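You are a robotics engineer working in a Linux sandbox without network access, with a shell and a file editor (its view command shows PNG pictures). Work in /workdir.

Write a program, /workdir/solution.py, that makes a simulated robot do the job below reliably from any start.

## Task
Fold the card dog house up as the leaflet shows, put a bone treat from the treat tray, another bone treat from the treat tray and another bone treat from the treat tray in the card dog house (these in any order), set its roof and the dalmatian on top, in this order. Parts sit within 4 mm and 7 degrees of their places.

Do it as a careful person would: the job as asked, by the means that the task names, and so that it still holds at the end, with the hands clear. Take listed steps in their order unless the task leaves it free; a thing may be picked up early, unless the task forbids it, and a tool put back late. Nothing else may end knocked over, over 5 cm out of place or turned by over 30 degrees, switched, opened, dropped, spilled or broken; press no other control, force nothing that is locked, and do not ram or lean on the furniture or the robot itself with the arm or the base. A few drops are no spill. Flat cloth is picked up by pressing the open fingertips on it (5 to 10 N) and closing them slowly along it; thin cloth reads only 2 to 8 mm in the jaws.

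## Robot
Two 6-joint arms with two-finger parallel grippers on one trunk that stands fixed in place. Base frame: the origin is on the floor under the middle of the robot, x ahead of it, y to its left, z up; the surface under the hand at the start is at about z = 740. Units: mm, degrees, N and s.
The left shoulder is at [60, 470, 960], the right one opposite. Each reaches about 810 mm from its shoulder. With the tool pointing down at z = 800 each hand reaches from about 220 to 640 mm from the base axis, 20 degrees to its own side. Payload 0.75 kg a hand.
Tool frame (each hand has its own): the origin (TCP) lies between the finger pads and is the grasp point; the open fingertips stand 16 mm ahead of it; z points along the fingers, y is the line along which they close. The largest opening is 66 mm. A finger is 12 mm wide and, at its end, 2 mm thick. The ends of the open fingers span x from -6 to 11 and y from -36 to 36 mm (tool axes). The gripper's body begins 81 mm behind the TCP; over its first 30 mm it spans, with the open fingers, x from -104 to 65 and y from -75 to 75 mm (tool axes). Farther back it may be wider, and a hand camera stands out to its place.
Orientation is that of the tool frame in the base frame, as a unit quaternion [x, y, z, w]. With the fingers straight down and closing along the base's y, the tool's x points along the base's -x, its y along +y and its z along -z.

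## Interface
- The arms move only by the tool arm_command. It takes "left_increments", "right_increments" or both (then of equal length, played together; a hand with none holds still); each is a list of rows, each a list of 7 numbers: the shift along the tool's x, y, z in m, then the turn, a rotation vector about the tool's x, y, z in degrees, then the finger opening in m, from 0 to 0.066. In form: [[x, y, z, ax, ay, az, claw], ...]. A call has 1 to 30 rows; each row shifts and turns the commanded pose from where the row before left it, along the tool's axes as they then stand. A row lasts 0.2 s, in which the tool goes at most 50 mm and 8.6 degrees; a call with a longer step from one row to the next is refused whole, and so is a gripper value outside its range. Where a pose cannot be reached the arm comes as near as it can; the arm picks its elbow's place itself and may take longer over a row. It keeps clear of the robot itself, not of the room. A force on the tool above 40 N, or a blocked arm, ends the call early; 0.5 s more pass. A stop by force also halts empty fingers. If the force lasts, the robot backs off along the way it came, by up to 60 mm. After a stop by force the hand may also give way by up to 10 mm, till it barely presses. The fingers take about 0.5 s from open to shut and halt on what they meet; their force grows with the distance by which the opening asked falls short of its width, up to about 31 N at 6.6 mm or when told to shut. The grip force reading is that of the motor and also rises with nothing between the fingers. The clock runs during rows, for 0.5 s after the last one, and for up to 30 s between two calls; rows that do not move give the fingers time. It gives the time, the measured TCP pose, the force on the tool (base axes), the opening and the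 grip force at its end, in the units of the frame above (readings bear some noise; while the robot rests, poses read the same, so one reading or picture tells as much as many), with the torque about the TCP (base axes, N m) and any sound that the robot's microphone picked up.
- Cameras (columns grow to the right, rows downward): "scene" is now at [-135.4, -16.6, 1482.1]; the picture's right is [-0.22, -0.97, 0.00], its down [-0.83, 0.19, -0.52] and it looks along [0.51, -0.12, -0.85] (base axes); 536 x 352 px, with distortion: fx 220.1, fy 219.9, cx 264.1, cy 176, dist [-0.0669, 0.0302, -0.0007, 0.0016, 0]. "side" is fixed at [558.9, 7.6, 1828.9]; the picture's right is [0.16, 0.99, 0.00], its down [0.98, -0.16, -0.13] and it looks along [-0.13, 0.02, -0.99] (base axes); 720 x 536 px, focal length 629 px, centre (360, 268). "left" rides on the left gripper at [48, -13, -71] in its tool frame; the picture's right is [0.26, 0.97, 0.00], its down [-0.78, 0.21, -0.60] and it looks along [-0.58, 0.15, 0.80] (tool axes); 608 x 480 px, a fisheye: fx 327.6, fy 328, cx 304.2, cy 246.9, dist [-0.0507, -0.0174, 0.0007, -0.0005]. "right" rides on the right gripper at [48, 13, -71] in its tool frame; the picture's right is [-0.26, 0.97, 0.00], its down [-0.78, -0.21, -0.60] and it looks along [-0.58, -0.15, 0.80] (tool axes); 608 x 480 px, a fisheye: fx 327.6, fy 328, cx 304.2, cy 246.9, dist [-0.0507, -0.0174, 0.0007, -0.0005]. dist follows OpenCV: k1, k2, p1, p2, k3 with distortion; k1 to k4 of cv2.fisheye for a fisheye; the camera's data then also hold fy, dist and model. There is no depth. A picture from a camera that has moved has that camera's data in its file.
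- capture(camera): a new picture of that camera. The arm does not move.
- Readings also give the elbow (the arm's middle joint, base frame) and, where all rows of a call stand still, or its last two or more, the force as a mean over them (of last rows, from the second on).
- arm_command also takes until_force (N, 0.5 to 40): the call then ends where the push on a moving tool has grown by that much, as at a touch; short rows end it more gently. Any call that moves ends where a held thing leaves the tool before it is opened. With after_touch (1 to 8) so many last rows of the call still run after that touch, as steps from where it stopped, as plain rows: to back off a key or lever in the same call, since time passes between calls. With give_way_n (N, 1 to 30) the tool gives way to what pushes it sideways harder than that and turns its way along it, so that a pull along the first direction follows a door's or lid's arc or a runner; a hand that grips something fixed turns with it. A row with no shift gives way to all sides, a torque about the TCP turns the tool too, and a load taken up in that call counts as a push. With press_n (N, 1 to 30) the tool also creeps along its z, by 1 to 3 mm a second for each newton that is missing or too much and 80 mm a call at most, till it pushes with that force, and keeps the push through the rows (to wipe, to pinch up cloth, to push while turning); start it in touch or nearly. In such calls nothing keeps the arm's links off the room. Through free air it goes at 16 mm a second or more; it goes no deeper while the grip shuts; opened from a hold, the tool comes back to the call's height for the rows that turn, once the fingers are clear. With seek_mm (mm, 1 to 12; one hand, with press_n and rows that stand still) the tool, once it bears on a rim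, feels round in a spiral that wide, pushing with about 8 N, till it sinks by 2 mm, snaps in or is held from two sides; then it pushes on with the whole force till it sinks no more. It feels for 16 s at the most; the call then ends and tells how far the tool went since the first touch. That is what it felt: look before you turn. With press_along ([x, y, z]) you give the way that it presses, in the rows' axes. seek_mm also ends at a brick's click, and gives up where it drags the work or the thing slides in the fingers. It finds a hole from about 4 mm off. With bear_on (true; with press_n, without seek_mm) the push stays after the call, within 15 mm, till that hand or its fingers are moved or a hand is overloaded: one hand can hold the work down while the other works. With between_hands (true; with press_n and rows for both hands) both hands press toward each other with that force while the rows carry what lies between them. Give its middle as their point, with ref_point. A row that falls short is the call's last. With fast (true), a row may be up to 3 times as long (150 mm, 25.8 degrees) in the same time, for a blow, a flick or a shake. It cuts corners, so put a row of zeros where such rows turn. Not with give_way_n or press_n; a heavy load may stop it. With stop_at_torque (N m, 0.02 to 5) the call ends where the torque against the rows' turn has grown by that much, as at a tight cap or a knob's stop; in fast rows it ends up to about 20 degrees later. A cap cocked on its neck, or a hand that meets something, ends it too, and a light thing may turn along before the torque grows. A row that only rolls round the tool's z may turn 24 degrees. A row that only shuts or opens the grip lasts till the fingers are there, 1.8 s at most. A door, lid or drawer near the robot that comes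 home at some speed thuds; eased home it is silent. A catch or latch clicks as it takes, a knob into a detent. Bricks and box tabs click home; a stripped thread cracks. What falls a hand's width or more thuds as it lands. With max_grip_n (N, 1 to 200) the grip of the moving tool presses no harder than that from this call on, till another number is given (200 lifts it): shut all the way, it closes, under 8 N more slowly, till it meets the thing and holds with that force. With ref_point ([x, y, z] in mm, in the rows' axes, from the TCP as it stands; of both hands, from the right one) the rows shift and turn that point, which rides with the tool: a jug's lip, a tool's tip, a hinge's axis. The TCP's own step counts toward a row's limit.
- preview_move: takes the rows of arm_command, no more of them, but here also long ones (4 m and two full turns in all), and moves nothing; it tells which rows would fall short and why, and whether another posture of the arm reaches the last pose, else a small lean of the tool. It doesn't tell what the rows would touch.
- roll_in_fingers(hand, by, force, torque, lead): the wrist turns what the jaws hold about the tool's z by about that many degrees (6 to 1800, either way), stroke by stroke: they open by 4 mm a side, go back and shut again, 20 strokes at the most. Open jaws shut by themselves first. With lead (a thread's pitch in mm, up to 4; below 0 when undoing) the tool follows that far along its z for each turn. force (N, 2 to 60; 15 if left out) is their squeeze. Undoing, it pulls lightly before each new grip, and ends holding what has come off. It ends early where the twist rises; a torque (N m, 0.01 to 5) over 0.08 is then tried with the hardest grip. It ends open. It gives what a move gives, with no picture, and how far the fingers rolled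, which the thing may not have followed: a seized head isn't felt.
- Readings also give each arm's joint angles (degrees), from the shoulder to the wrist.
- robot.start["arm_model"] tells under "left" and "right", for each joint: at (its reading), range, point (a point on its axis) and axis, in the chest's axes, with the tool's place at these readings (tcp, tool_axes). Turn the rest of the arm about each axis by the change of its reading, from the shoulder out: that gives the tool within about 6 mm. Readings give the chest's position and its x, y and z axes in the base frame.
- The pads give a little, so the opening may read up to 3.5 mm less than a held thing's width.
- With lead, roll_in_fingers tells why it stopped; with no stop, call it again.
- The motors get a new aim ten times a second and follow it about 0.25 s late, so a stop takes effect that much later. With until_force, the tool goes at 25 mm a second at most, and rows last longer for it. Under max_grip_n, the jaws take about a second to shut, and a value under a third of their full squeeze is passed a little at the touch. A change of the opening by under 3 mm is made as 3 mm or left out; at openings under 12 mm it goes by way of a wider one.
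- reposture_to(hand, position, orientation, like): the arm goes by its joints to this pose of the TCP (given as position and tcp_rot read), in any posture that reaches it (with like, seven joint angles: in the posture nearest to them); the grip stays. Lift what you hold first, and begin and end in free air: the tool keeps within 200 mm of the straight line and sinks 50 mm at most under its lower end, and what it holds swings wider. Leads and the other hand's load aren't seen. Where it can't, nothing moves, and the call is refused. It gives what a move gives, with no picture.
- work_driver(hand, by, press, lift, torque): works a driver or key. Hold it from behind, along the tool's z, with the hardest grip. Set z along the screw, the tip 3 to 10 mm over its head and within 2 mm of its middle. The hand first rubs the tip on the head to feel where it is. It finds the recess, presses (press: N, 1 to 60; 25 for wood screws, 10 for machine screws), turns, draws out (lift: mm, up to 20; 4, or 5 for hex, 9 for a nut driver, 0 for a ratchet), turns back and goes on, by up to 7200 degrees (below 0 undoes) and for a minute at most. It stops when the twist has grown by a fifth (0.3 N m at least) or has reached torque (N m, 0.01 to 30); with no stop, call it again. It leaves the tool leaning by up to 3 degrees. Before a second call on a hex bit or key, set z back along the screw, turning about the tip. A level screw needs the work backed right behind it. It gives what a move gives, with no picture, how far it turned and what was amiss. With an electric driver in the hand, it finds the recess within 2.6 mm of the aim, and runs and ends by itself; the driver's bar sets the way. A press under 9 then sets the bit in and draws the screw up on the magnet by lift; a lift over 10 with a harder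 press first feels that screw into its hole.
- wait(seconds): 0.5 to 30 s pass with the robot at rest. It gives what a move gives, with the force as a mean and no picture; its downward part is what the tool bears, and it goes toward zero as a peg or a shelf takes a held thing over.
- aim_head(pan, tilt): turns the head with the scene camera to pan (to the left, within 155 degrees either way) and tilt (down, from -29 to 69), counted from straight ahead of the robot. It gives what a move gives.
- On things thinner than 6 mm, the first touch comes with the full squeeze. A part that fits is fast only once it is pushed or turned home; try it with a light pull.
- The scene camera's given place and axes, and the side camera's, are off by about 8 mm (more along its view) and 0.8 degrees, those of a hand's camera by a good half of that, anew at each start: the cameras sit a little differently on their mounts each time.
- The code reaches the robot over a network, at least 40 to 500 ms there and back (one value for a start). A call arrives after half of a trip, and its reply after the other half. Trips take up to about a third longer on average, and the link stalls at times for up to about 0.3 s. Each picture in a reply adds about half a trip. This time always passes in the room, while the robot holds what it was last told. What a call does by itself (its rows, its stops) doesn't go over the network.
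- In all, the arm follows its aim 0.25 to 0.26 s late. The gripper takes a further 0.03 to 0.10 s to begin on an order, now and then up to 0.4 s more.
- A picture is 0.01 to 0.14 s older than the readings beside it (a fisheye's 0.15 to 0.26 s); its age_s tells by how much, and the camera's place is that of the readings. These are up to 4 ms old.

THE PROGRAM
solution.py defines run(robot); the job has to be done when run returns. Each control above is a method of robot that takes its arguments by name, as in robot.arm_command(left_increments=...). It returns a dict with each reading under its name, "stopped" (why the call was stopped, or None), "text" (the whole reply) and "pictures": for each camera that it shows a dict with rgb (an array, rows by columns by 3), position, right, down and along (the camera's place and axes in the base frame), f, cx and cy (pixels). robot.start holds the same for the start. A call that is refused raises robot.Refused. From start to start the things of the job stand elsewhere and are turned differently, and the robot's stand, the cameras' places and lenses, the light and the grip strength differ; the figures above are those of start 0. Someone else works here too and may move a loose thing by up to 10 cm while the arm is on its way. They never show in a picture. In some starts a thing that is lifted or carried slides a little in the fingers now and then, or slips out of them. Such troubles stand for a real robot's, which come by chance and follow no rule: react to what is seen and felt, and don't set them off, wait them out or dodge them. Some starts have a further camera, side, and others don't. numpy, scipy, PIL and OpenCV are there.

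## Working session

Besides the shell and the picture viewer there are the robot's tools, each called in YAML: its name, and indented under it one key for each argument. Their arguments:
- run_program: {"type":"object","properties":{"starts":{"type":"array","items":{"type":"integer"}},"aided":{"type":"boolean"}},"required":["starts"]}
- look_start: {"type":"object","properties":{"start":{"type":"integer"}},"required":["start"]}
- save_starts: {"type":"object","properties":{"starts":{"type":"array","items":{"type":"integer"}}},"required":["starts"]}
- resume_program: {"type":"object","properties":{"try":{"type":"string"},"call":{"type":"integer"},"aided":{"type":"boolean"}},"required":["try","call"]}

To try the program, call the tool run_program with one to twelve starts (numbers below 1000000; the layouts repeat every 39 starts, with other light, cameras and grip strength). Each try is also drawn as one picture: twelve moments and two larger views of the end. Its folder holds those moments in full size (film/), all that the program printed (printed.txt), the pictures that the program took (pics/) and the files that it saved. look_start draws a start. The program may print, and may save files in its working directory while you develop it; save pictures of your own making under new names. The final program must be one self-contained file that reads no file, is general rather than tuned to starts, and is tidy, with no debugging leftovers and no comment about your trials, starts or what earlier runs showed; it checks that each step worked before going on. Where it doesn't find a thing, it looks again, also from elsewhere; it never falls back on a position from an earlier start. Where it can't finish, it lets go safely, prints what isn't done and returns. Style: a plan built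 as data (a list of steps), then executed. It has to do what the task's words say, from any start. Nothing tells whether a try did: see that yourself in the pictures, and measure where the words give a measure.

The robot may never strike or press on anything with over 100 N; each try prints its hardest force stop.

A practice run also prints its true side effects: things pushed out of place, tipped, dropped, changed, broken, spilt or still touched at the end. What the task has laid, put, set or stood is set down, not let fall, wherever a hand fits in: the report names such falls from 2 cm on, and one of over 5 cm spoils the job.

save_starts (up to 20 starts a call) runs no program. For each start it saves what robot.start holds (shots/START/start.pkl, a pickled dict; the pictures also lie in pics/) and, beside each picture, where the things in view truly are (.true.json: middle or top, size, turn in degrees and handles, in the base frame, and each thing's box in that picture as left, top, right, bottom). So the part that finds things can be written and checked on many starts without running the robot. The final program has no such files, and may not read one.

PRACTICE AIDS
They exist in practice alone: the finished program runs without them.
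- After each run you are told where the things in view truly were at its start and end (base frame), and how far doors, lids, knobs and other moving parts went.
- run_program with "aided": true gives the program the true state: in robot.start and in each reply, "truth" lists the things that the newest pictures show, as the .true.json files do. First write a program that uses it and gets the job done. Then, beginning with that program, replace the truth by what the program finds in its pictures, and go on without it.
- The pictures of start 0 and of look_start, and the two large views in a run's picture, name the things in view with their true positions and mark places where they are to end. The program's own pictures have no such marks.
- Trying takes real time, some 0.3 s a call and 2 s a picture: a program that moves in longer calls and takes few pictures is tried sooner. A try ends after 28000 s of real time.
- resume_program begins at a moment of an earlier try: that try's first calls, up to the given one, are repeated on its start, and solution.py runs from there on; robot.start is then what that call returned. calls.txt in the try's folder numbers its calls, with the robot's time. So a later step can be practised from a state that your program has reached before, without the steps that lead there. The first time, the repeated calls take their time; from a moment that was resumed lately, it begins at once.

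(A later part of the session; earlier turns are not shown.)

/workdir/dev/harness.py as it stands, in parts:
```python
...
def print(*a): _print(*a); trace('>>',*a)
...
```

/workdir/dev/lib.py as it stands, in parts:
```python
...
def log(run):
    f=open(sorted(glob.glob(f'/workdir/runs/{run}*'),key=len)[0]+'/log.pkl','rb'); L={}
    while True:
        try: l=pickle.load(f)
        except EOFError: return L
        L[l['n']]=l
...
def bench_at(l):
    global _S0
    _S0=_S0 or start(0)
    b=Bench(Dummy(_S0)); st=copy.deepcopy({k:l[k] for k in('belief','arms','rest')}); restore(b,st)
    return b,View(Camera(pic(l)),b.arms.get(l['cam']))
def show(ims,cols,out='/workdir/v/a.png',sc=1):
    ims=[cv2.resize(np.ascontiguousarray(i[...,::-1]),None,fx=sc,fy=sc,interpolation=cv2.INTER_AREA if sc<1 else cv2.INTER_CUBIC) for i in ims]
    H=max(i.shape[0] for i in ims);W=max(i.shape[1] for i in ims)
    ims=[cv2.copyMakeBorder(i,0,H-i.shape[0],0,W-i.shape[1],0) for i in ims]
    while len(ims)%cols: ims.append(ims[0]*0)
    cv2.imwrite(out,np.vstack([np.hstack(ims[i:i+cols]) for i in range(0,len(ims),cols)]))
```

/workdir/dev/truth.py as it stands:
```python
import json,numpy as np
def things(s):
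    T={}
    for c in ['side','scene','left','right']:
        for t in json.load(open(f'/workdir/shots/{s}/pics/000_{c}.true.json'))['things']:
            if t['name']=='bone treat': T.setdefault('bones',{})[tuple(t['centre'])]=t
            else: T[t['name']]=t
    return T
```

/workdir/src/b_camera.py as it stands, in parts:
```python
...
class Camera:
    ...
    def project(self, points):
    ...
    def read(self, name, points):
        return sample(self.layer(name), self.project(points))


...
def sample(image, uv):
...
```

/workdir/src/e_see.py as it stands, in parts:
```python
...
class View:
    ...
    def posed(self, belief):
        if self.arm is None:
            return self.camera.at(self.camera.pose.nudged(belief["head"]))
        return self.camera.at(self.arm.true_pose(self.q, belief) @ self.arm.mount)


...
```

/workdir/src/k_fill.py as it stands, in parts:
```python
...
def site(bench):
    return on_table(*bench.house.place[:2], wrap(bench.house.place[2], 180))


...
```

```bash
cd /workdir && cat src/k_fill.py src/z_plan.py dev/harness.py dev/mk.sh
```

```text
# ---------------------------------------------------------------- treats, roof and dalmatian
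# The finished house stands with a gable toward the left hand. Goals are given in its site:
# the house's frame, turned so that its y points to the left.

TREAT_LEVEL, TREAT_WAIST = TABLE + 13, 15.0
TREAT_GRIP = touch([0, 0, -4], ry(-5) @ aim(-UP, [1, 0, 0]), 38)
TREAT_PLACES = [touch([x, 6, 5], rz(-90) @ rx(lean) @ TREAT_GRIP.pose.R, None or 26) for x, lean in ((0, -5), (-32, -10), (32, 10))]
ROOF_SEAT = Frame([0, 0, GABLE_APEX - GABLE_HINGE + 2.4])
ROOF_GRIPS = [touch([0, 0, 7], aim(-UP, [0, s, 0]), 30).pose for s in ENDS]
FIN_HEIGHT, SLIT_DEPTH, DOG_FOOT = 23.3, 10.0, 48.0
DOG_SEAT = Frame([0, 0, FIN_HEIGHT - SLIT_DEPTH + DOG_FOOT])
DOG_GRIPS = [touch([0, 0, -4], aim(-UP, [s, 0, 0]), 30).pose for s in ENDS]
FINISHING_POSES = ([("site", "left", place.shifted(d * UP)) for place in TREAT_PLACES for d in (0, 110)]
                   + [("site", "right", Goal(ROOF_SEAT @ DOG_SEAT @ DOG_GRIPS[0]).shifted(50 * UP))])


def site(bench):
    return on_table(*bench.house.place[:2], wrap(bench.house.place[2], 180))


def set_house(bench):
    """Takes the house to where both hands reach over it, with a gable toward the left hand."""
    yaw = bench.house.place[2] - wrap(bench.house.place[2], 180)
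    bring(bench, lambda: np.r_[best_spot(bench, 100, {"site": 0}, FINISHING_POSES), yaw], (10, 10, 10))


def watch(bench, height, azimuth, lean, distance):
    """Takes the left hand to where its camera sees what is at this height over the house's floor."""
    target, yaw = site(bench)([0, 0, height]), wrap(bench.house.place[2], 180)
    poses = [viewpoint(target, yaw + azimuth + turn, lean, distance) for turn in (0, -10, 10, -20, 20)]
    goal = Goal(bench.reachable("left", poses), 66)
    if np.linalg.norm(goal.pose.p - bench.arms["left"].target.p) > 12:
        bench.travel(left=goal)
        bench.move(left=goal)


def find_door(bench):
    """Turns the belief round if the gable that faces the left hand is the one with the door."""
    set_house(bench)
    watch(bench, 40, 90, 30, 230)
    camera = bench.look("left").posed(bench.belief)

    def brightness(xs, zs):
        return np.median(camera.read("grey", site(bench)([(x, GABLE_HINGE + 1, z) for x in xs for z in zs])))
    door = brightness((-12, -6, 6, 12), (6, 12, 18)) < 0.7 * brightness((-50, -42, 42, 50), (10, 25, 40))
    if door == (abs(wrap(bench.house.place[2])) < 90):
        bench.house.turn_round()


def take(bench, hand, pose, depth, least):
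    """Goes down to a pose, shuts the fingers there and lifts what they hold."""
    arm = bench.arms[hand]
    bench.move(free=True, **{hand: pose @ Frame([0, 0, -12])})
    bench.settle(hand, pose @ Frame([0, 0, -12]), 1.2)
    bench.move(speed=6, **{hand: pose})
    bench.move(rest=3, **{hand: Goal(pose, 0)})
    if arm.width < least:
        raise Stopped("the fingers shut on nothing")
    bench.loads[hand] = Load(depth, pose)
    bench.move(speed=8, **{hand: pose.shifted(24 * UP)})


def treats_seen(bench, camera, centre, reach, cell):
    """The poses of the treats that lie outside the house."""
    patches = blobs(camera, "brown", TREAT_LEVEL, centre, reach, cell)
    inside = bench.house.pose.inv()
    return [pose for pose, length, width in patches if 40 < length < 75 and 10 < width < 36
            and np.any(np.abs(inside(pose.p)[:2]) > (WALL_HINGE + 8, GABLE_HINGE + 8))]


def treat_grip(bench, treat):
    return bench.reachable("left", [treat @ Frame(R=rz(turn)) @ TREAT_GRIP.pose for turn in (0, 180)])


def fetch_treat(bench):
    arm, scene = bench.arms["left"], bench.survey()
    treats = treats_seen(bench, scene, (420, 300), 360, 3)
    for treat in sorted(treats, key=lambda treat: -min(arm.margin(treat_grip(bench, treat)), 20) + treat.p[1] / 100):
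        if arm.margin(treat_grip(bench, treat)) < -8:
            continue
        for height, reach in ((None, 140), (40, 45)):
            goal = Goal(treat_grip(bench, treat), TREAT_GRIP.opening)
            if height:
                bench.move(free=True, left=goal.shifted(height * UP))
            else:
                bench.travel(left=Goal(goal.pose, 66))
            near = treats_seen(bench, bench.view("left").posed(bench.belief), treat.p, reach, 1)
            if not near:
                break
            treat = min(near, key=lambda other: np.linalg.norm(other.p - treat.p))
        else:
            return take(bench, "left", treat_grip(bench, treat), 10, TREAT_WAIST / 2)
    raise Stopped("no treat is to be seen")


def look_inside(bench):
    """The number of treats in the house, and the emptiest of their places."""
    bench.travel(left=Goal(site(bench) @ viewpoint(vec(0, 0, 10), -90, -12, 235), None if "left" in bench.loads else 66))
    camera = bench.look("left", 0.5).posed(bench.belief)
    x, y = np.meshgrid(np.arange(-63, 64.0), np.arange(-54, 55.0))
    covered = camera.read("treat", site(bench)(np.stack([x, y, np.full(x.shape, 10)], -1)))
    taken = [covered[np.abs(x - place.pose(TIP)[0]) < 13].sum() // 250 for place in TREAT_PLACES]
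    return covered.sum() / 1250, TREAT_PLACES[np.argmin(taken)]


def put_treat(bench, number):
    """Sets treats down on the house's floor until it holds this many."""
    for _ in range(4):
        if "left" not in bench.loads:
            count, bench.free_place = look_inside(bench)
            if count > number - 0.5:
                return
            fetch_treat(bench)
        place = Goal(bench.free_place.pose)
        bench.approach("left", lambda: site(bench), place.shifted(105 * UP))
        bench.move(speed=15, free=True, left=place.shifted(12 * UP).within(site(bench)))
        bench.settle("left", place.shifted(12 * UP).within(site(bench)).pose, 2)
        bench.move(speed=4, left=place.within(site(bench)))
        bench.let_go("left", 27)
    raise Stopped("the treats don't stay in the house")


def toward_shoulder(hand, point):
    return atan2(*(shoulder(hand) - point)[1::-1])


def find_roof(bench):
    roof, scene = bench.roof, bench.survey()
    for patch, length, width in blobs(scene, "roof", TABLE + 55, (400, -100), 500, 3):
        if length < 120 or width < 85:
            continue
        for turn in (0, 60, -60):
            poses = [viewpoint(patch.p, toward_shoulder("right", patch.p) + turn, lean, 270) for lean in (-5, 10, 25)]
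            bench.travel(right=Goal(bench.reachable("right", poses), 66))
            view = bench.view("right")
            for centre, *_ in blobs(view.posed(bench.belief), "roof", TABLE + 55, patch.p, 200, 3)[:1]:
                on_house = np.linalg.norm((centre.p - bench.house.pose.p)[:2]) < 70
                roof.put(Frame([*centre.p[:2], TABLE + (106 if on_house else 74)]), [30, 30, 8, 6, 6, 30])
                roof.put(roof.guess(view.posed(bench.belief), 40, 90), [15, 15, 8, 6, 6, 10])
                if bench.spot(view, roof):
                    return
    raise Stopped("the roof is not to be seen")


def grip_for(bench, part, grips, seat):
    """The grip that the right hand can keep best both where the part is and where it goes."""
    return max(grips, key=lambda grip: min(bench.arms["right"].margin(pose @ grip) for pose in (part.pose, seat)))


def fetch_roof(bench):
    roof, arm = bench.roof, bench.arms["right"]
    find_roof(bench)
    if bench.arms["right"].margin(roof.pose @ ROOF_GRIPS[0]) < min(bench.arms["right"].margin(roof.pose @ ROOF_GRIPS[1]), 12):
        roof.put(roof.pose @ Frame(R=rz(180)), bench.belief.sigma("roof") + 2)
    grip = ROOF_GRIPS[0]
    bench.travel(right=Goal(roof.pose @ grip @ Frame([0, 0, -45]), 30))
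    for height in (45, 25):
        bench.move(free=True, right=roof.pose @ grip @ Frame([0, 0, -height]))
        if not bench.spot(bench.view("right"), roof, 40, 20):
            raise Stopped("the roof is not where it was")
    take(bench, "right", roof.pose @ grip, 75, 0.8)
    roof.put(roof.pose.shifted(24 * UP), np.ones(6))
    roof.pinched(arm, grip)


def put_roof(bench):
    """Lowers the roof onto the gables' peaks while the left hand's camera watches."""
    roof = bench.roof
    for _ in range(4):
        if "right" not in bench.loads:
            fetch_roof(bench)

        def seated(height):
            return roof.hand_for((site(bench) @ ROOF_SEAT).shifted(height * UP))
        bench.travel(right=Goal(seated(60)))
        watch(bench, 80, 125, 35, 310)
        for height in (60, 22):
            bench.move(free=True, right=seated(height))
            if not bench.spot(bench.view("right"), roof, 12, 10):
                raise Stopped("the roof is no longer between the fingers")
            bench.spot(bench.look("left", 0.3), roof)
        bench.settle("right", seated(14), 0.8)
        bench.move(speed=4, rest=2, right=seated(-1.5))
        roof.released()
        bench.let_go("right", 30)
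        if roof_sits(bench):
            return
    raise Stopped("the roof doesn't sit on the house")


def misplacement(pose, seat):
    off = seat.inv() @ pose
    return np.linalg.norm(off.p), np.linalg.norm(rotvec(off.R))


def roof_sits(bench):
    seen = bench.spot(bench.view("right"), bench.roof, 24, 15) and bench.spot(bench.look("left", 0.5), bench.roof)
    shift, turn = misplacement(bench.roof.pose, site(bench) @ ROOF_SEAT)
    return seen and shift < 3 and turn < 3.5


def find_dog(bench):
    dog, scene = bench.dog, bench.survey()
    boards = [pose.p for pose, length, width in blobs(scene, "wood", TABLE + 15, (400, -380), 330, 4)
              if width > 70 and np.linalg.norm((pose.p - bench.house.pose.p)[:2]) > 90]
    for board, azimuth in itertools.product(boards, (180, 215, 145, 0, -90)):
        centre = vec(*board[:2], TABLE + 64)
        pose = bench.reachable("right", [viewpoint(centre, azimuth, lean, 270) for lean in (15, 5, 25)])
        if bench.arms["right"].margin(pose) < 0:
            continue
        bench.travel(right=Goal(pose, 66))
        dog.put(Frame(centre), np.ones(6))
        dog.put(dog.guess(bench.view("right").posed(bench.belief), 130, 180), [6, 6, 2, 1, 1, 6])
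        faces = [viewpoint(dog.pose.p, atan2(*(s * dog.pose.R[:, 1])[1::-1]), lean, 190) for lean in (22, 10) for s in ENDS]
        goal = Goal(bench.reachable("right", faces), 66)
        bench.travel(right=goal)
        bench.move(right=goal)
        if bench.spot(bench.view("right"), dog, 10, 15):
            return
    raise Stopped("the dalmatian is not to be seen")


def dog_seat(bench):
    """Across the ridge in the fin's slit, its head to the right for one who faces the door."""
    backward = np.dot(bench.roof.pose.R[:, 0], bench.house.pose.R[:, 0]) < 0
    return bench.roof.pose @ Frame(R=rz(180 * backward)) @ DOG_SEAT


def fetch_dog(bench):
    dog, arm = bench.dog, bench.arms["right"]
    find_dog(bench)
    grip = grip_for(bench, dog, DOG_GRIPS, dog_seat(bench))
    bench.travel(right=Goal(dog.pose @ grip, 30))
    take(bench, "right", dog.pose @ grip, 50, 0.3)
    dog.put(dog.pose.shifted(24 * UP), np.ones(6))
    dog.pinched(arm, grip)


def put_dog(bench):
    """Stands the dalmatian in the fin's slit while both hands' cameras watch."""
    roof, dog = bench.roof, bench.dog
    if "right" not in bench.loads:
        fetch_dog(bench)

    def seated(height):
        return dog.hand_for(dog_seat(bench) @ Frame([0, 0, height]))
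    bench.travel(right=Goal(seated(40)))
    watch(bench, 150, 95, 45, 240)
    for height in (40, 17):
        bench.move(free=True, right=seated(height))
        bench.belief.loosen("roof", [1, 1, 0.3, 0.3, 0.3, 0.5])
        if not bench.spot(bench.view("right"), roof, 24, 15):
            raise Stopped("the house is not where it was")
        view = bench.view("left")
        if not (bench.spot(view, roof) and bench.spot(view, dog, 10, 12)):
            raise Stopped("the dalmatian is no longer between the fingers")
    bench.settle("right", seated(14), 0.5)
    bench.move(speed=2.5, rest=2, right=seated(-1))
    bench.move(rest=2, right=Goal(seated(-1), None, -5 * UP))
    view = bench.view("left")
    bench.spot(view, roof) and bench.spot(view, dog, 10, 12)
    dog.released()
    bench.clear_height = TABLE + 235
    bench.let_go("right", 30)
    view = bench.view("left")
    bench.spot(view, roof) and bench.spot(view, dog, 10, 12)


# ---------------------------------------------------------------- the plan

def get_ready(bench):
    """Finds where the hands' cameras sit, and the blank."""
    bench.swing(**{hand: Goal(arm.target, 66) for hand, arm in bench.arms.items()})
    for hand, arm in bench.arms.items():
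        arm.mount, _ = find_mount(bench.picture(hand), hand, arm.width)
    bench.take(bench.robot.aim_head(pan=0, tilt=54))
    bench.survey()
    yaw = wrap(bench.house.place[2] - FLAP_YAW["gable"], 180) + FLAP_YAW["gable"]
    bench.house.put(on_table(*bench.house.place[:2], yaw), [12, 12, 2])


STEPS = [
    ("find the flat house", get_ready),
    ("raise the first gable", raise_gable, 1),
    ("raise the second gable", raise_gable, -1),
    ("fold the ears of one side in", fold_ears, 1),
    ("fold the ears of the other side in", fold_ears, -1),
    ("raise one wall and lock it over its ears", fold_wall, -1),
    ("raise the other wall and lock it over its ears", fold_wall, 1),
    ("set the house between the hands and find its door", find_door),
    ("put the first treat in", put_treat, 1),
    ("put the second treat in", put_treat, 2),
    ("put the third treat in", put_treat, 3),
    ("set the roof on", put_roof),
    ("set the dalmatian on top", put_dog),
]


def free_hands(bench):
    for hand in SIDE:
        try:
            if hand in bench.loads and bench.arms[hand].width > 0.3:
                bench.rise(hand)
            else:
                bench.let_go(hand, max(bench.arms[hand].width, 24))
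        except Stopped as stop:
            print(f"The {hand} hand was stopped while drawing back: {stop}")


def carry_out(bench, title, action, *details):
    for _ in range(3):
        try:
            action(bench, *details)
            return True
        except (Stopped, bench.robot.Refused) as stop:
            print(f"Trying to {title}: {stop}")
            free_hands(bench)
    return False


def run(robot):
    bench = Bench(robot)
    for number, step in enumerate(STEPS):
        if not carry_out(bench, *step):
            print("Not done: " + "; ".join(title for title, *_ in STEPS[number:]))
            return
    bench.park(*SIDE)
    print("All steps are done.")


# ================= development harness (not part of the final program)
import pickle,base64,zlib,time,traceback,io
np.set_printoptions(precision=1, suppress=True, linewidth=220)
NAMES={('gable',-1):'front gable',('gable',1):'back gable',('ear',-1,-1):'left front ear',('ear',-1,1):'left back ear',('ear',1,-1):'right front ear',('ear',1,1):'right back ear',
 ('outer',-1):'left outer wall',('top',-1):'left wall top',('inner',-1):'left inner wall',('outer',1):'right outer wall',('top',1):'right wall top',('inner',1):'right inner wall'}
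_out=open('trace.txt','w'); _print=print; _log=open('log.pkl','wb')
def trace(*a): _print(*a,file=_out); _out.flush()
def print(*a): _print(*a); trace('>>',*a)
class Spy:
    def __init__(s,r,n=0): s.r=r; s.start=r.start; s.n=n; s.truth={}; s.see(r.start); s.Refused=r.Refused
    def see(s,out):
        s.now=out.get('truth') or []
        for t in s.now: s.truth[t['name']]=t
    def __getattr__(s,k):
        f=getattr(s.r,k)
        def g(**kw):
            out=f(**kw); s.n+=1; s.clock=out.get('clock')
            if k=='capture': s.pic=out['pictures'][kw['camera']]; s.see(out)
            if out.get('heard'): trace('   #%d heard'%s.n,out['heard'])
            if out.get('stopped'): trace('   #%d stopped'%s.n,out['stopped'])
            return out
        return g
def plain(o):
    if isinstance(o,np.ndarray) or o is None or isinstance(o,(int,float,str,np.generic)): return o
    if isinstance(o,Load): return {'__load':[plain(x) for x in o]}
    if isinstance(o,(list,tuple)): return type(o)(plain(x) for x in o)
    if isinstance(o,dict): return {k:plain(v) for k,v in o.items()}
    if isinstance(o,Arm): return {'__arm':o.hand}
    if isinstance(o,Belief): return {'__belief':1}
    return {'__cls':type(o).__name__,'d':plain(o.__dict__)}
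def unplain(o,b):
    if isinstance(o,(list,tuple)): return type(o)(unplain(x,b) for x in o)
    if not isinstance(o,dict): return o
    if '__load' in o: return Load(*unplain(o['__load'],b))
    if '__arm' in o: return b.arms[o['__arm']]
    if '__belief' in o: return b.belief
    if '__cls' in o:
        c=globals()[o['__cls']]; x=c.__new__(c); x.__dict__.update(unplain(o['d'],b)); return x
    return {k:unplain(v,b) for k,v in o.items()}
def dump(b):
    return dict(n=b.robot.n,belief=(b.belief.x.copy(),b.belief.P.copy(),dict(b.belief.index)),arms={h:plain(a.__dict__) for h,a in b.arms.items()},
      rest=plain({k:v for k,v in b.__dict__.items() if k not in('robot','reply','belief','arms','plan')}))
def restore(b,st):
    b.belief.x,b.belief.P,index=st['belief']; extra={k:v for k,v in b.belief.index.items() if k not in index}; b.belief.index=index
    for k,v in extra.items(): b.belief.set(k,np.zeros(len(v)),np.ones(len(v)))
    for h,d in st['arms'].items(): b.arms[h].__dict__.update(unplain(d,b))
    b.__dict__.update(unplain(st['rest'],b))
def mark(b,name):
    open('%s.state'%name,'w').write(base64.b64encode(zlib.compress(pickle.dumps(dump(b)))).decode()); trace('MARK',name,b.robot.n)
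def true_house(b):
    T={t['name']:t for t in b.robot.now}; t=T.get('card dog house') or b.robot.truth.get('card dog house')
    if not t: return ''
    f=-1 if abs(wrap(t['yaw']-b.house.place[2]))>90 else 1
    e=b.house.place-[*t['centre'][:2],t['yaw']]; e[2]=wrap(e[2],180); out=[]
    for hn in HINGES:
        u=T.get('card dog house '+NAMES[(hn[0],*[f*x for x in hn[1:]])])
        if u and max(abs(u['now']),abs(b.house.fold(*hn)))>1.5 and not(abs(u['now']-90)<2.5 and abs(b.house.fold(*hn)-90)<2.5) and not (u['now']<-8 and abs(u['now']-b.house.fold(*hn))<6):
            out.append(hn[0][0]+''.join('+' if x>0 else '-' for x in hn[1:])+' %.0f/%.0f'%(b.house.fold(*hn),u['now']))
    return 'err %s %s'%(e,' '.join(out))+(' TILT %d'%t['tilt'] if t['tilt']>1 else '')
def tell(b,h,tag='',F=None):
    F=F or b.house.pose; a=b.arms[h]
    trace('   #%d'%b.robot.n,tag,h[0],'tip',F.inv()(a.pose(TIP)),'err',(a.pose(TIP)-a.target(TIP))@F.R,'F',(a.force@F.R).round(),'w',a.width)
BENCH=[None]
def after(owner,name,report):
    f=getattr(owner,name) if isinstance(owner,type) else owner[name]
    def g(*a,**k):
        r=f(*a,**k); report(BENCH[0],r,*a,**k); return r
    setattr(owner,name,g) if isinstance(owner,type) else owner.__setitem__(name,g)
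def _pic(b,r,s,name):
    pic=dict(b.robot.pic); pic['rgb']=cv2.imencode('.png',np.asarray(pic['rgb']))[1]
    st=dump(b); st.update(cam=name,pic=pic,truth=b.robot.now,tag=[f.name for f in traceback.extract_stack() if f.name not in('g','_pic','view','picture')][-3:])
    pickle.dump(st,_log); _log.flush()
after(Body,'picture',_pic)
after(Bench,'survey',lambda b,r,*a:trace(' #%d survey'%b.robot.n,b.house.place,'q%.2f'%b.house.borne_out(r),'room %.0f edge %.0f'%(b.plan.room(b.house.place[None])[0],b.plan.edge),true_house(b)))
after(Bench,'look',lambda b,r,s,h:trace('  #%d look'%b.robot.n,h[0],'q%.2f'%b.house.borne_out(r.posed(b.belief)),true_house(b)) if VERBOSE or b.house.borne_out(r.posed(b.belief))<.75 else 0)
after(House,'measure',lambda b,r,s,c,hinges,ch:trace('  #%d measure'%b.robot.n,hinges[0],'%.1f'%r,np.array([s.fold(*h) for h in hinges]),true_house(b)))
after(globals(),'best_way',lambda b,r,*a:trace('  way',r[0],r[1][0],r[1][-1]))
def true_part(b,part):
    t={t['name']:t for t in b.robot.now}.get({'roof':'red dog house roof','dog':'stamped dalmatian'}[part.name]); P=part.pose
    rel=(on_table(*b.house.place)).inv()@P; out='rel %s %s'%(rel.p,rotvec(rel.R)); h=b.robot.truth.get('card dog house')
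    if t and h:
        c=vec(*t['centre'])+(21*UP if part.name=='roof' else 0); out+=' true %s yaw %d tilt %d'%(on_table(*h['centre'][:2],h['yaw']).inv()(c),wrap(t['yaw']-h['yaw']),t['tilt'])
    return out
after(Bench,'spot',lambda b,r,s,v,part,*a:trace('  #%d spot'%b.robot.n,v.arm.hand[0],part.name,r,'q%.2f'%part.borne_out(v.posed(b.belief)),true_part(b,part)))
after(globals(),'look_inside',lambda b,r,*a:trace('  #%d inside %.2f'%(b.robot.n,r[0]),r[1].pose(TIP),[site(b).inv()(t['centre']).round().tolist() for t in b.robot.now if t['name']=='bone treat']))
after(globals(),'take',lambda b,r,s,h,*a:trace('  #%d took'%b.robot.n,h,b.arms[h].width))
VERBOSE=0; LAST=99; FIRST=0
_carry_out=carry_out
def carry_out(b,title,*a):
    k=[s[0] for s in STEPS].index(title)
    if k<FIRST or k>LAST: return True
    mark(b,'s%d'%k); t=time.time(); r=_carry_out(b,title,*a)
    trace('STEP',k,title,r,'calls',b.robot.n,'clock',b.robot.clock,'real %.0f'%(time.time()-t)); return r
_init=Bench.__init__
def _init2(b,robot):
    st=pickle.loads(zlib.decompress(base64.b64decode(STATE))) if STATE else None
    _init(b,Spy(robot,st['n'] if st else 0)); BENCH[0]=b
    if st: restore(b,st)
Bench.__init__=_init2
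_run=run
def run(robot):
    try: _run(robot)
    except Exception: print(traceback.format_exc()[-900:])
    mark(BENCH[0],'end')
#!/bin/bash
# mk.sh [-s state] [-c code] files...
cd /workdir; S=""; C=""
if [ "$1" = "-s" ]; then S=$(cat $2); N=$(basename $2 .state); case $N in s[0-9]*) C="FIRST=${N#s}";; esac; shift 2; fi
if [ "$1" = "-c" ]; then C="$C
$2"; shift 2; fi
(cat src/[a-z]_*.py; echo "STATE='$S'"; cat dev/harness.py "$@"; echo "$C") > solution.py; python3 -m py_compile solution.py
```

```bash
cd /workdir && cat dev/lib.py dev/sh.py dev/moved.py; dev/mk.sh -s runs/033_start0/end.state -c 'FIRST=7;LAST=10;VERBOSE=1'; ls runs | tail -20
```

```text
import sys,glob,pickle,json,os,time
_src=''.join(open(f).read() for f in sorted(glob.glob('/workdir/src/[a-z]_*.py')))
exec(compile(_src,'src','exec'))
_h=open('/workdir/dev/harness.py').read()
exec(_h[_h.index('def plain'):_h.index('def mark')])
np.set_printoptions(precision=1, suppress=True, linewidth=200)
sys.path.insert(0,'/workdir/dev')
from truth import things
def start(s): return pickle.load(open(f'/workdir/shots/{s}/start.pkl','rb'))
def log(run):
    f=open(sorted(glob.glob(f'/workdir/runs/{run}*'),key=len)[0]+'/log.pkl','rb'); L={}
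    while True:
        try: l=pickle.load(f)
        except EOFError: return L
        L[l['n']]=l
def pic(l): p=dict(l['pic']); p['rgb']=cv2.imdecode(p['rgb'],1); return p
class Dummy:
    def __init__(s,st): s.start=st
_S0=None
def bench_at(l):
    global _S0
    _S0=_S0 or start(0)
    b=Bench(Dummy(_S0)); st=copy.deepcopy({k:l[k] for k in('belief','arms','rest')}); restore(b,st)
    return b,View(Camera(pic(l)),b.arms.get(l['cam']))
def show(ims,cols,out='/workdir/v/a.png',sc=1):
    ims=[cv2.resize(np.ascontiguousarray(i[...,::-1]),None,fx=sc,fy=sc,interpolation=cv2.INTER_AREA if sc<1 else cv2.INTER_CUBIC) for i in ims]
    H=max(i.shape[0] for i in ims);W=max(i.shape[1] for i in ims)
    ims=[cv2.copyMakeBorder(i,0,H-i.shape[0],0,W-i.shape[1],0) for i in ims]
    while len(ims)%cols: ims.append(ims[0]*0)
    cv2.imwrite(out,np.vstack([np.hstack(ims[i:i+cols]) for i in range(0,len(ims),cols)]))
from lib import *
# sh.py RUN cols scale n...
L=log(sys.argv[1])
if len(sys.argv)<3: print(' '.join('%d%s:%s'%(n,l['cam'][0],l['tag'][-1]) for n,l in L.items())); sys.exit()
ims=[]
for n in sys.argv[4:]:
    n=min(L,key=lambda k:abs(k-int(n))); l=L[n]; im=pic(l)['rgb'].copy()
    if l['cam']=='scene': im=cv2.resize(im[60:300,116:420],None,fx=2,fy=2,interpolation=cv2.INTER_CUBIC)
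    cv2.putText(im,'%d %s'%(n,l['tag'][-1]),(5,22),0,0.8,(255,255,0),2); ims.append(im)
show(ims,int(sys.argv[2]),sc=float(sys.argv[3]))
from lib import *
L=log(sys.argv[1]); last={}
for n,l in L.items():
    for t in l['truth']:
        if t['name'] in('treat tray','red dog house roof','roof holder','stamped dalmatian'):
            c=np.r_[t['centre'],t['yaw']]
            if t['name'] in last and np.abs(c-last[t['name']][1]).max()>1.5: print(t['name'],last[t['name']],'->',n,c,l['tag'])
            if t['name'] not in last or np.abs(c-last[t['name']][1]).max()>1.5: last[t['name']]=(n,c)
            last[t['name']]=(n,last[t['name']][1])
023_start6
024_start6
025_start6
026_start6
027_start6
028_start6
029_start0
030_start0
030_start1
031_start1
032_start1
033_start0
033_start1
033_start28
034_start14
034_start2
034_start21
034_start3
034_start5
034_start9
```

resume_program:
  try: "033_start0"
  call: 314
  aided: true

```text
start 0: the program ran to its end; ended at 776 s after 17 calls; force stops 0; side effects: none; picture: runs/035_start0/film.png
truly, at the start (base frame, mm): card dog house middle [463.0, 38.0, 741.0], turned 120.0 degrees; bone treat middle [433.0, 399.0, 753.0], turned 82.0 degrees; card dog house inside top [460.0, 36.0, 742.0], turned 120.0 degrees; bone treat middle [492.0, 379.0, 753.0], turned 75.0 degrees; bone treat middle [551.0, 358.0, 753.0], turned 68.0 degrees; red dog house roof middle [518.0, -329.0, 792.0], turned -129.0 degrees; stamped dalmatian middle [379.0, -254.0, 804.0], turned -85.0 degrees; card dog house right inner wall middle [386.0, 170.0, 741.0], turned to -0.0 degrees (shut 90.0, open 0.0); card dog house right wall top middle [400.0, 146.0, 741.0], turned to -0.0 degrees (shut 90.0, open 0.0);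 card dog house right outer wall middle [414.0, 121.0, 741.0], turned to 0.0 degrees (shut 90.0, open 0.0); card dog house right front ear middle [486.0, 158.0, 741.0], turned to 0.0 degrees (shut 90.0, open 0.0); card dog house right back ear middle [347.0, 77.0, 741.0], turned to 0.0 degrees (shut 90.0, open 0.0); card dog house back gable middle [379.0, -12.0, 741.0], turned to -0.0 degrees (shut 90.0, open 0.0); treat tray middle [492.0, 379.0, 746.0], turned 75.0 degrees; card dog house left back ear middle [441.0, -83.0, 741.0], turned to 0.0 degrees (shut 90.0, open 0.0); card dog house front gable middle [548.0, 87.0, 741.0], turned to -0.0 degrees (shut 90.0, open 0.0)
truly, at the end (base frame, mm): card dog house middle [395.0, -24.0, 741.0], turned -1.0 degrees; bone treat middle [433.0, 399.0, 753.0], turned 82.0 degrees; card dog house inside top [395.0, -20.0, 742.0], turned -1.0 degrees; bone treat middle [492.0, 379.0, 753.0], turned 75.0 degrees; bone treat middle [551.0, 358.0, 753.0], turned 68.0 degrees; red dog house roof middle [518.0, -329.0, 792.0], turned -129.0 degrees; stamped dalmatian middle [379.0, -254.0, 804.0], turned -85.0 degrees; card dog house right wall top middle [464.0, -25.0, 793.0], turned to 89.6 degrees (shut 90.0, open 0.0); card dog house left wall top middle [326.0, -24.0, 793.0], turned to 90.4 degrees (shut 90.0, open 0.0); card dog house back gable middle [396.0, 33.0, 783.0], turned to 88.9 degrees (shut 90.0, open 0.0); card dog house front gable middle [395.0, -81.0, 783.0], turned to 89.2 degrees (shut 90.0, open 0.0); card dog house right inner wall middle [461.0, -25.0, 768.0], turned to 90.4 degrees (shut 90.0, open 0.0); card dog house right outer wall middle [466.0, -25.0, 767.0], turned to 89.5 degrees (shut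 90.0, open 0.0); card dog house left inner wall middle [329.0, -24.0, 767.0], turned to 90.1 degrees (shut 90.0, open 0.0); card dog house left outer wall middle [324.0, -23.0, 767.0], turned to 89.5 degrees (shut 90.0, open 0.0); card dog house right back ear middle [464.0, 7.0, 766.0], turned to 89.5 degrees (shut 90.0, open 0.0)
truly, parts that move: card dog house right inner wall turns from 90 (shut) to 0 (open) degrees: -0 at the start, -0.1 to 104.3 on the way, 90.4 at the end; card dog house right wall top turns from 90 (shut) to 0 (open) degrees: -0 at the start, -0 to 102.5 on the way, 89.6 at the end; card dog house right outer wall turns from 90 (shut) to 0 (open) degrees: 0 at the start, -0.2 to 90.5 on the way, 89.5 at the end; card dog house right front ear turns from 90 (shut) to 0 (open) degrees: 0 at the start, -27.5 to 146.8 on the way, 89.5 at the end; card dog house right back ear turns from 90 (shut) to 0 (open) degrees: 0 at the start, -26.1 to 139.8 on the way, 89.5 at the end; card dog house back gable turns from 90 (shut) to 0 (open) degrees: -0 at the start, -0 to 151.7 on the way, 88.9 at the end; card dog house left back ear turns from 90 (shut) to 0 (open) degrees: 0 at the start, -26.1 to 147.9 on the way, 89.5 at the end; card dog house front gable turns from 90 (shut) to 0 (open) degrees: -0 at the start, -0 to 152.7 on the way, 89.2 at the end
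(bench, *step):
           ~~~~~~~~~^^^^^^^^^^^^^^
  File "solution.py", line 2043, in carry_out
    mark(b,'s%d'%k); t=time.time(); r=_carry_out(b,title,*a)
                                      ~~~~~~~~~~^^^^^^^^^^^^
  File "solution.py", line 1933, in carry_out
    action(bench, *details)
    ~~~~~~^^^^^^^^^^^^^^^^^
  File "solution.py", line 1730, in put_treat
    count, bench.free_place = look_inside(bench)
                              ~~~~~~~~~~~^^^^^^^
  File "solution.py", line 2018, in g
    r=f(*a,**k); report(BENCH[0],r,*a,**k); return r
  File "solution.py", line 1719, in look_inside
    camera = bench.look("left", 0.5).posed(bench.belief)
             ~~~~~~~~~~^^^^^^^^^^^^^
  File "solution.py", line 2018, in g
    r=f(*a,**k); report(BENCH[0],r,*a,**k); return r
                 ~~~~~~^^^^^^^^^^^^^^^^^^^
TypeError: <lambda>() takes 4 positional arguments but 5 were given
```

```bash
cd /workdir && sed -i "s/after(Bench,'look',lambda b,r,s,h:/after(Bench,'look',lambda b,r,s,h,*a:/" dev/harness.py && cat runs/035_start0/trace.txt | head -30 && cd dev && python3 sh.py 035
```

```text
MARK s7 314
 #315 survey [433.7  53.9  92.6] q0.93 room 204 edge 230 err [-4.3 -0.1  0.6] 
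  way ('right', 1, -1, 20) [433.7  53.9  92.6] [384. -24. 180.]
  #317 look r q0.98 err [-5.9 -1.6  0. ] o- 87/90
 #325 survey [390.  -24.7 180.7] q0.88 room 131 edge 230 err [-5.  -0.7  1.7] 
  #328 look l q0.89 err [-6.8 -3.1  0.5] 
STEP 7 set the house between the hands and find its door True calls 328 clock None real 32
MARK s8 328
>> (bench, *step):
           ~~~~~~~~~^^^^^^^^^^^^^^
  File "solution.py", line 2043, in carry_out
    mark(b,'s%d'%k); t=time.time(); r=_carry_out(b,title,*a)
                                      ~~~~~~~~~~^^^^^^^^^^^^
  File "solution.py", line 1933, in carry_out
    action(bench, *details)
    ~~~~~~^^^^^^^^^^^^^^^^^
  File "solution.py", line 1730, in put_treat
    count, bench.free_place = look_inside(bench)
                              ~~~~~~~~~~~^^^^^^^
  File "solution.py", line 2018, in g
    r=f(*a,**k); report(BENCH[0],r,*a,**k); return r
  File "solution.py", line 1719, in look_inside
    camera = bench.look("left", 0.5).posed(bench.belief)
             ~~~~~~~~~~^^^^^^^^^^^^^
  File "solution.py", line 2018, in g
    r=f(*a,**k); report(BENCH[0],r,*a,**k); return r
                 ~~~~~~^^^^^^^^^^^^^^^^^^^
TypeError: <lambda>() takes 4 positional arguments but 5 were given

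MARK end 331
315s:survey 317r:look 325s:survey 328l:look 331l:look
```

```bash
cd /workdir/dev && python3 sh.py 035 2 0.9 325 317 328 331
```

```text
(no output)
```

View /workdir/v/a.png

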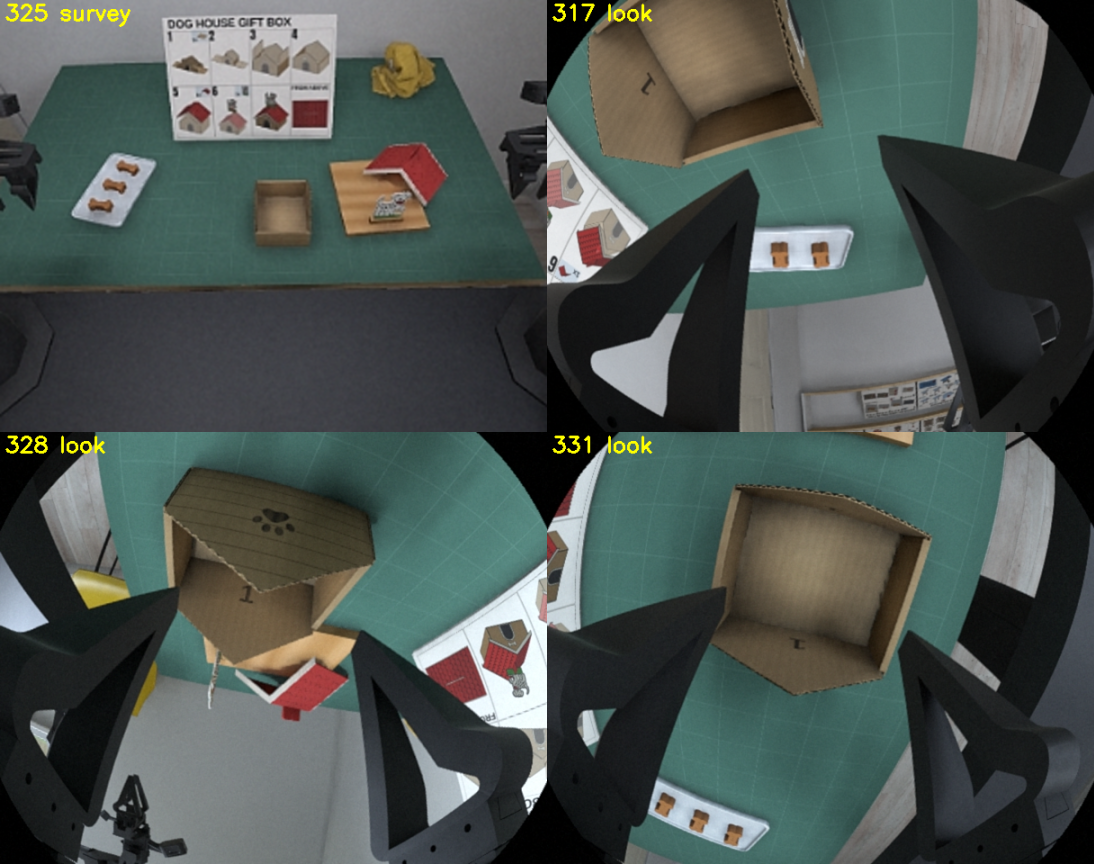

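```bash
cd /workdir && dev/mk.sh -s runs/035_start0/s8.state -c 'LAST=10;VERBOSE=1'; head -3 runs/035_start0/calls.txt; tail -3 runs/035_start0/calls.txt | cut -c1-200
```

```text
1 1.1 s arm_command
2 1.5 s capture
3 2.2 s capture
329 768.4 s arm_command
330 774.9 s arm_command
331 775.2 s capture
```

resume_program:
  try: "035_start0"
  call: 328
  aided: true

```text
start 0: the program ran to its end; ended at 934 s after 93 calls; force stops 1, the hardest at 40 N; side effects: treat is still touched; picture: runs/036_start0/film.png
truly, at the start (base frame, mm): card dog house middle [463.0, 38.0, 741.0], turned 120.0 degrees; bone treat middle [433.0, 399.0, 753.0], turned 82.0 degrees; card dog house inside top [460.0, 36.0, 742.0], turned 120.0 degrees; bone treat middle [492.0, 379.0, 753.0], turned 75.0 degrees; bone treat middle [551.0, 358.0, 753.0], turned 68.0 degrees; red dog house roof middle [518.0, -329.0, 792.0], turned -129.0 degrees; stamped dalmatian middle [379.0, -254.0, 804.0], turned -85.0 degrees; card dog house right inner wall middle [386.0, 170.0, 741.0], turned to -0.0 degrees (shut 90.0, open 0.0); card dog house right wall top middle [400.0, 146.0, 741.0], turned to -0.0 degrees (shut 90.0, open 0.0); card dog house right outer wall middle [414.0, 121.0, 741.0], turned to 0.0 degrees (shut 90.0, open 0.0); card dog house right front ear middle [486.0, 158.0, 741.0], turned to 0.0 degrees (shut 90.0, open 0.0); card dog house right back ear middle [347.0, 77.0, 741.0], turned to 0.0 degrees (shut 90.0, open 0.0); card dog house back gable middle [379.0, -12.0, 741.0], turned to -0.0 degrees (shut 90.0, open 0.0); treat tray middle [492.0, 379.0, 746.0], turned 75.0 degrees; card dog house left back ear middle [441.0, -83.0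, 741.0], turned to 0.0 degrees (shut 90.0, open 0.0); card dog house front gable middle [548.0, 87.0, 741.0], turned to -0.0 degrees (shut 90.0, open 0.0)
truly, at the end (base frame, mm): card dog house middle [397.0, -27.0, 741.0], turned -1.0 degrees; bone treat middle [403.0, -33.0, 750.0], turned -84.0 degrees; card dog house inside top [397.0, -23.0, 742.0], turned -1.0 degrees; bone treat middle [399.0, -28.0, 767.0], turned -83.0 degrees; bone treat middle [393.0, -19.0, 915.0], turned -90.0 degrees; red dog house roof middle [518.0, -329.0, 792.0], turned -129.0 degrees; stamped dalmatian middle [379.0, -254.0, 804.0], turned -85.0 degrees; card dog house left wall top middle [329.0, -26.0, 793.0], turned to 90.3 degrees (shut 90.0, open 0.0); card dog house back gable middle [398.0, 30.0, 783.0], turned to 88.9 degrees (shut 90.0, open 0.0); card dog house right wall top middle [466.0, -27.0, 793.0], turned to 89.5 degrees (shut 90.0, open 0.0); card dog house front gable middle [397.0, -83.0, 783.0], turned to 89.2 degrees (shut 90.0, open 0.0); card dog house left inner wall middle [331.0, -26.0, 767.0], turned to 90.0 degrees (shut 90.0, open 0.0); card dog house left outer wall middle [326.0, -26.0, 767.0], turned to 89.5 degrees (shut 90.0, open 0.0); card dog house right inner wall middle [464.0, -27.0, 768.0], turned to 90.3 degrees (shut 90.0, open 0.0); card dog house right outer wall middle [468.0, -27.0, 767.0], turned to 89.5 degrees (shut 90.0, open 0.0); card dog house left front ear middle [328.0, -58.0, 766.0], turned to 89.5 degrees (shut 90.0, open 0.0)
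truly, parts that move: card dog house right inner wall turns from 90 (shut) to 0 (open) degrees: -0 at the start, -0 to 90.4 on the way, 90.3 at the end; card dog house right wall top turns from 90 (shut) to 0 (open) degrees: -0 at the start, -0 to 89.6 on the way, 89.5 at the end; card dog house right outer wall turns from 90 (shut) to 0 (open) degrees: 0 at the start, 0 to 89.5 on the way, 89.5 at the end; card dog house right front ear turns from 90 (shut) to 0 (open) degrees: 0 at the start, 0 to 89.5 on the way, 89.5 at the end; card dog house right back ear turns from 90 (shut) to 0 (open) degrees: 0 at the start, 0 to 89.5 on the way, 89.5 at the end; card dog house back gable turns from 90 (shut) to 0 (open) degrees: -0 at the start, -0 to 88.9 on the way, 88.9 at the end; card dog house left back ear turns from 90 (shut) to 0 (open) degrees: 0 at the start, 0 to 89.5 on the way, 89.5 at the end; card dog house front gable turns from 90 (shut) to 0 (open) degrees: -0 at the start, -0 to 89.2 on the way, 89.2 at the end
Trying to put the first treat in: the left hand doesn't get to its place
Trying to put the first treat in: stopped in row 2 (left hand): the force on the tool passed its limit at 40 N (the readings are from after the stop); the commanded pose is now the measured one
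Trying to put the first treat in: the left hand doesn't get to its place
Not done: put the first treat in; put the second treat in; put the third treat in; set the roof on; set the dalmatian on top
```

```bash
cd /workdir && cat runs/036_start0/trace.txt | cut -c1-200; cd dev; python3 sh.py 036
```

```text
MARK s8 328
  #331 look l q0.98 err [-7.  -3.3  0.8] 
  #331 inside 0.00 [0. 6. 5.] [[44.0, 426.0, 12.0], [103.0, 407.0, 12.0], [162.0, 386.0, 12.0]]
 #333 survey [390.8 -25.3 360. ] q0.89 room 131 edge 230 err [-4.2 -1.3  1. ] e-- 87/90
  #342 took left 12.9
  #346 look l q0.97 err [-5.8 -3.2  0.5] 
  #354 look l q0.98 err [-6.4 -4.   0.8] t- 93/90
  #354 inside 0.01 [0. 6. 5.] [[6.0, 6.0, 9.0], [102.0, 407.0, 12.0], [43.0, 427.0, 12.0]]
 #356 survey [391.3 -25.1 360.1] q0.82 room 131 edge 230 err [-3.7 -1.1  1.1] e-- 87/90 t- 93/90
  #365 took left 12.9
  #368 look l q0.96 err [-5.3 -3.3  0.8] t- 94/90 t+ 93/90
  #379 look l q0.98 err [-5.5 -5.5 -0.2] g+ 87/89 t- 94/90 t+ 93/90
  #379 inside 0.04 [0. 6. 5.] [[6.0, 6.0, 9.0], [6.0, 9.0, 26.0], [43.0, 428.0, 12.0]]
 #381 survey [389.8 -24.2 360.2] q0.81 room 132 edge 230 err [-4.2 -1.2  0.2] e-- 86/90 t- 95/90
  #390 took left 12.9
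  #393 look l q0.96 err [-5.5 -5.5 -0.4] g+ 86/89 e-+ 87/90 t- 96/90 t+ 93/90
>> Trying to put the first treat in: the left hand doesn't get to its place
  #403 look l q0.92 err [-6.2 -8.2 -0.4] g+ 85/89 e-+ 86/90 t- 96/90 t+ 94/90
   #409 stopped stopped in row 2 (left hand): the force on the tool passed its limit at 40 N (the readings are from after the stop); the commanded pose is now the measured one
>> Trying to put the first treat in: stopped in row 2 (left hand): the force on the tool passed its limit at 40 N (the readings are from after the stop); the commanded pose is now the measured one
  #413 look l q0.95 err [-6.3 -7.8 -0.3] g- 93/89 g+ 85/89 e-- 86/90 e-+ 86/90 t- 97/90 t+ 95/90
>> Trying to put the first treat in: the left hand doesn't get to its place
STEP 8 put the first treat in False calls 421 clock 933.6 real 172
>> Not done: put the first treat in; put the second treat in; put the third treat in; set the roof on; set the dalmatian on top
MARK end 421
331l:look 333s:survey 335l:fetch_treat 337l:fetch_treat 346l:look 354l:look 356s:survey 358l:fetch_treat 360l:fetch_treat 368l:look 379l:look 381s:survey 383l:fetch_treat 385l:fetch_treat 393l:look 403l:look 413l:look
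```

```bash
cd /workdir/dev && python3 sh.py 036 3 0.75 335 337 346 354 379 393
```

```text
(no output)
```

View /workdir/v/a.png

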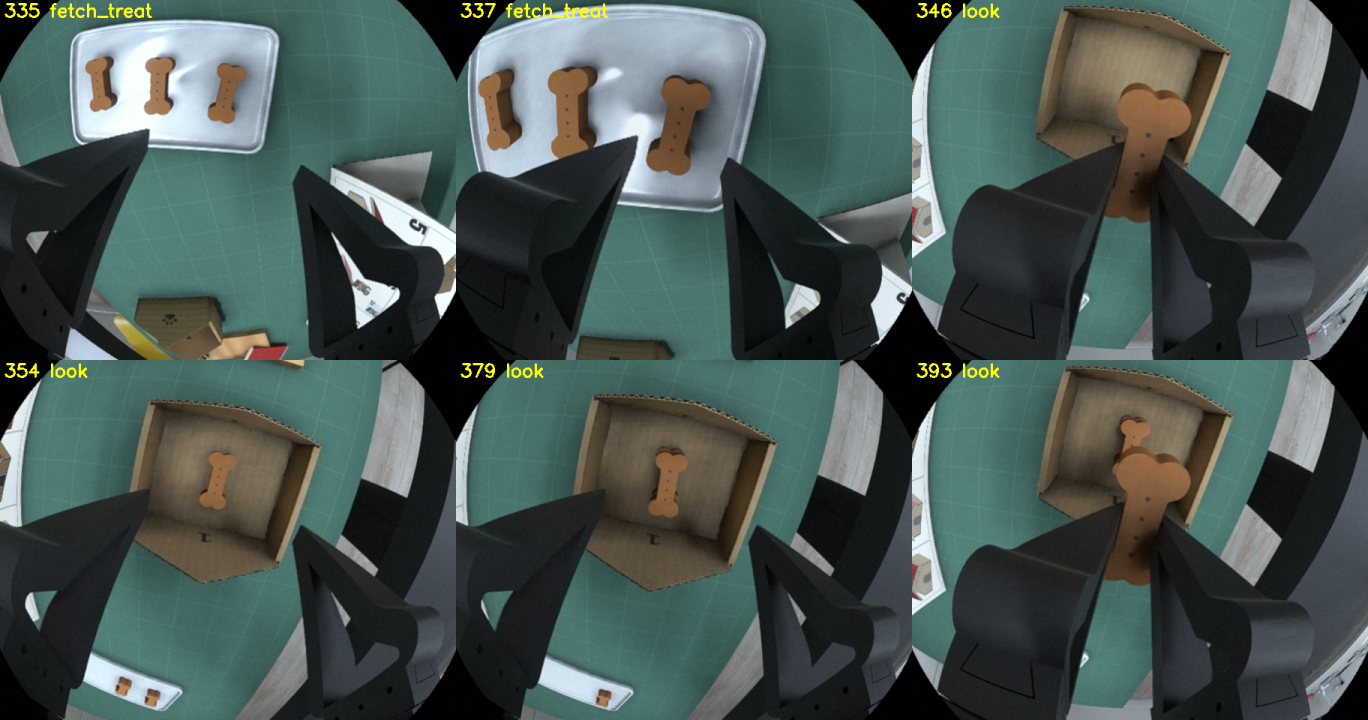

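```bash
cd /workdir/dev && cat > t6.py <<'E'
from lib import *
L=log('036')
ims=[]
for n in (331,354,379):
    b,v=bench_at(L[n]); cam=v.posed(b.belief)
    x, y = np.meshgrid(np.arange(-66, 66.1,.5), np.arange(-55, 55.1,.5))
    P=site(b)(np.stack([x, y, np.full(x.shape, 14)], -1))
    rgb=sample(cam.rgb.astype(np.float32),cam.project(P)); w=cam.read('warmth',P)
    print(n,np.percentile(w,[1,10,50,80,90,95,99]), rgb[122,140], rgb[60,60])
    ims+= [rgb.astype(np.uint8), np.repeat(np.clip(w*5,0,255).astype(np.uint8)[...,None],3,2)]
show(ims,2,sc=1.5)
E
python3 t6.py
```

```text
331 [ 7.4  9.  10.5 11.6 13.5 16.1 25. ] [154.  140.3 111.1] [127.6 114.2  92.3]
354 [ 5.7  9.1 10.9 13.  23.6 32.6 34.2] [152.8 107.2  68.8] [119.2 108.   87.2]
379 [-2.8  9.  11.  14.9 28.  33.3 34.8] [136.2  98.3  65.8] [104.7  95.2  76.4]
```

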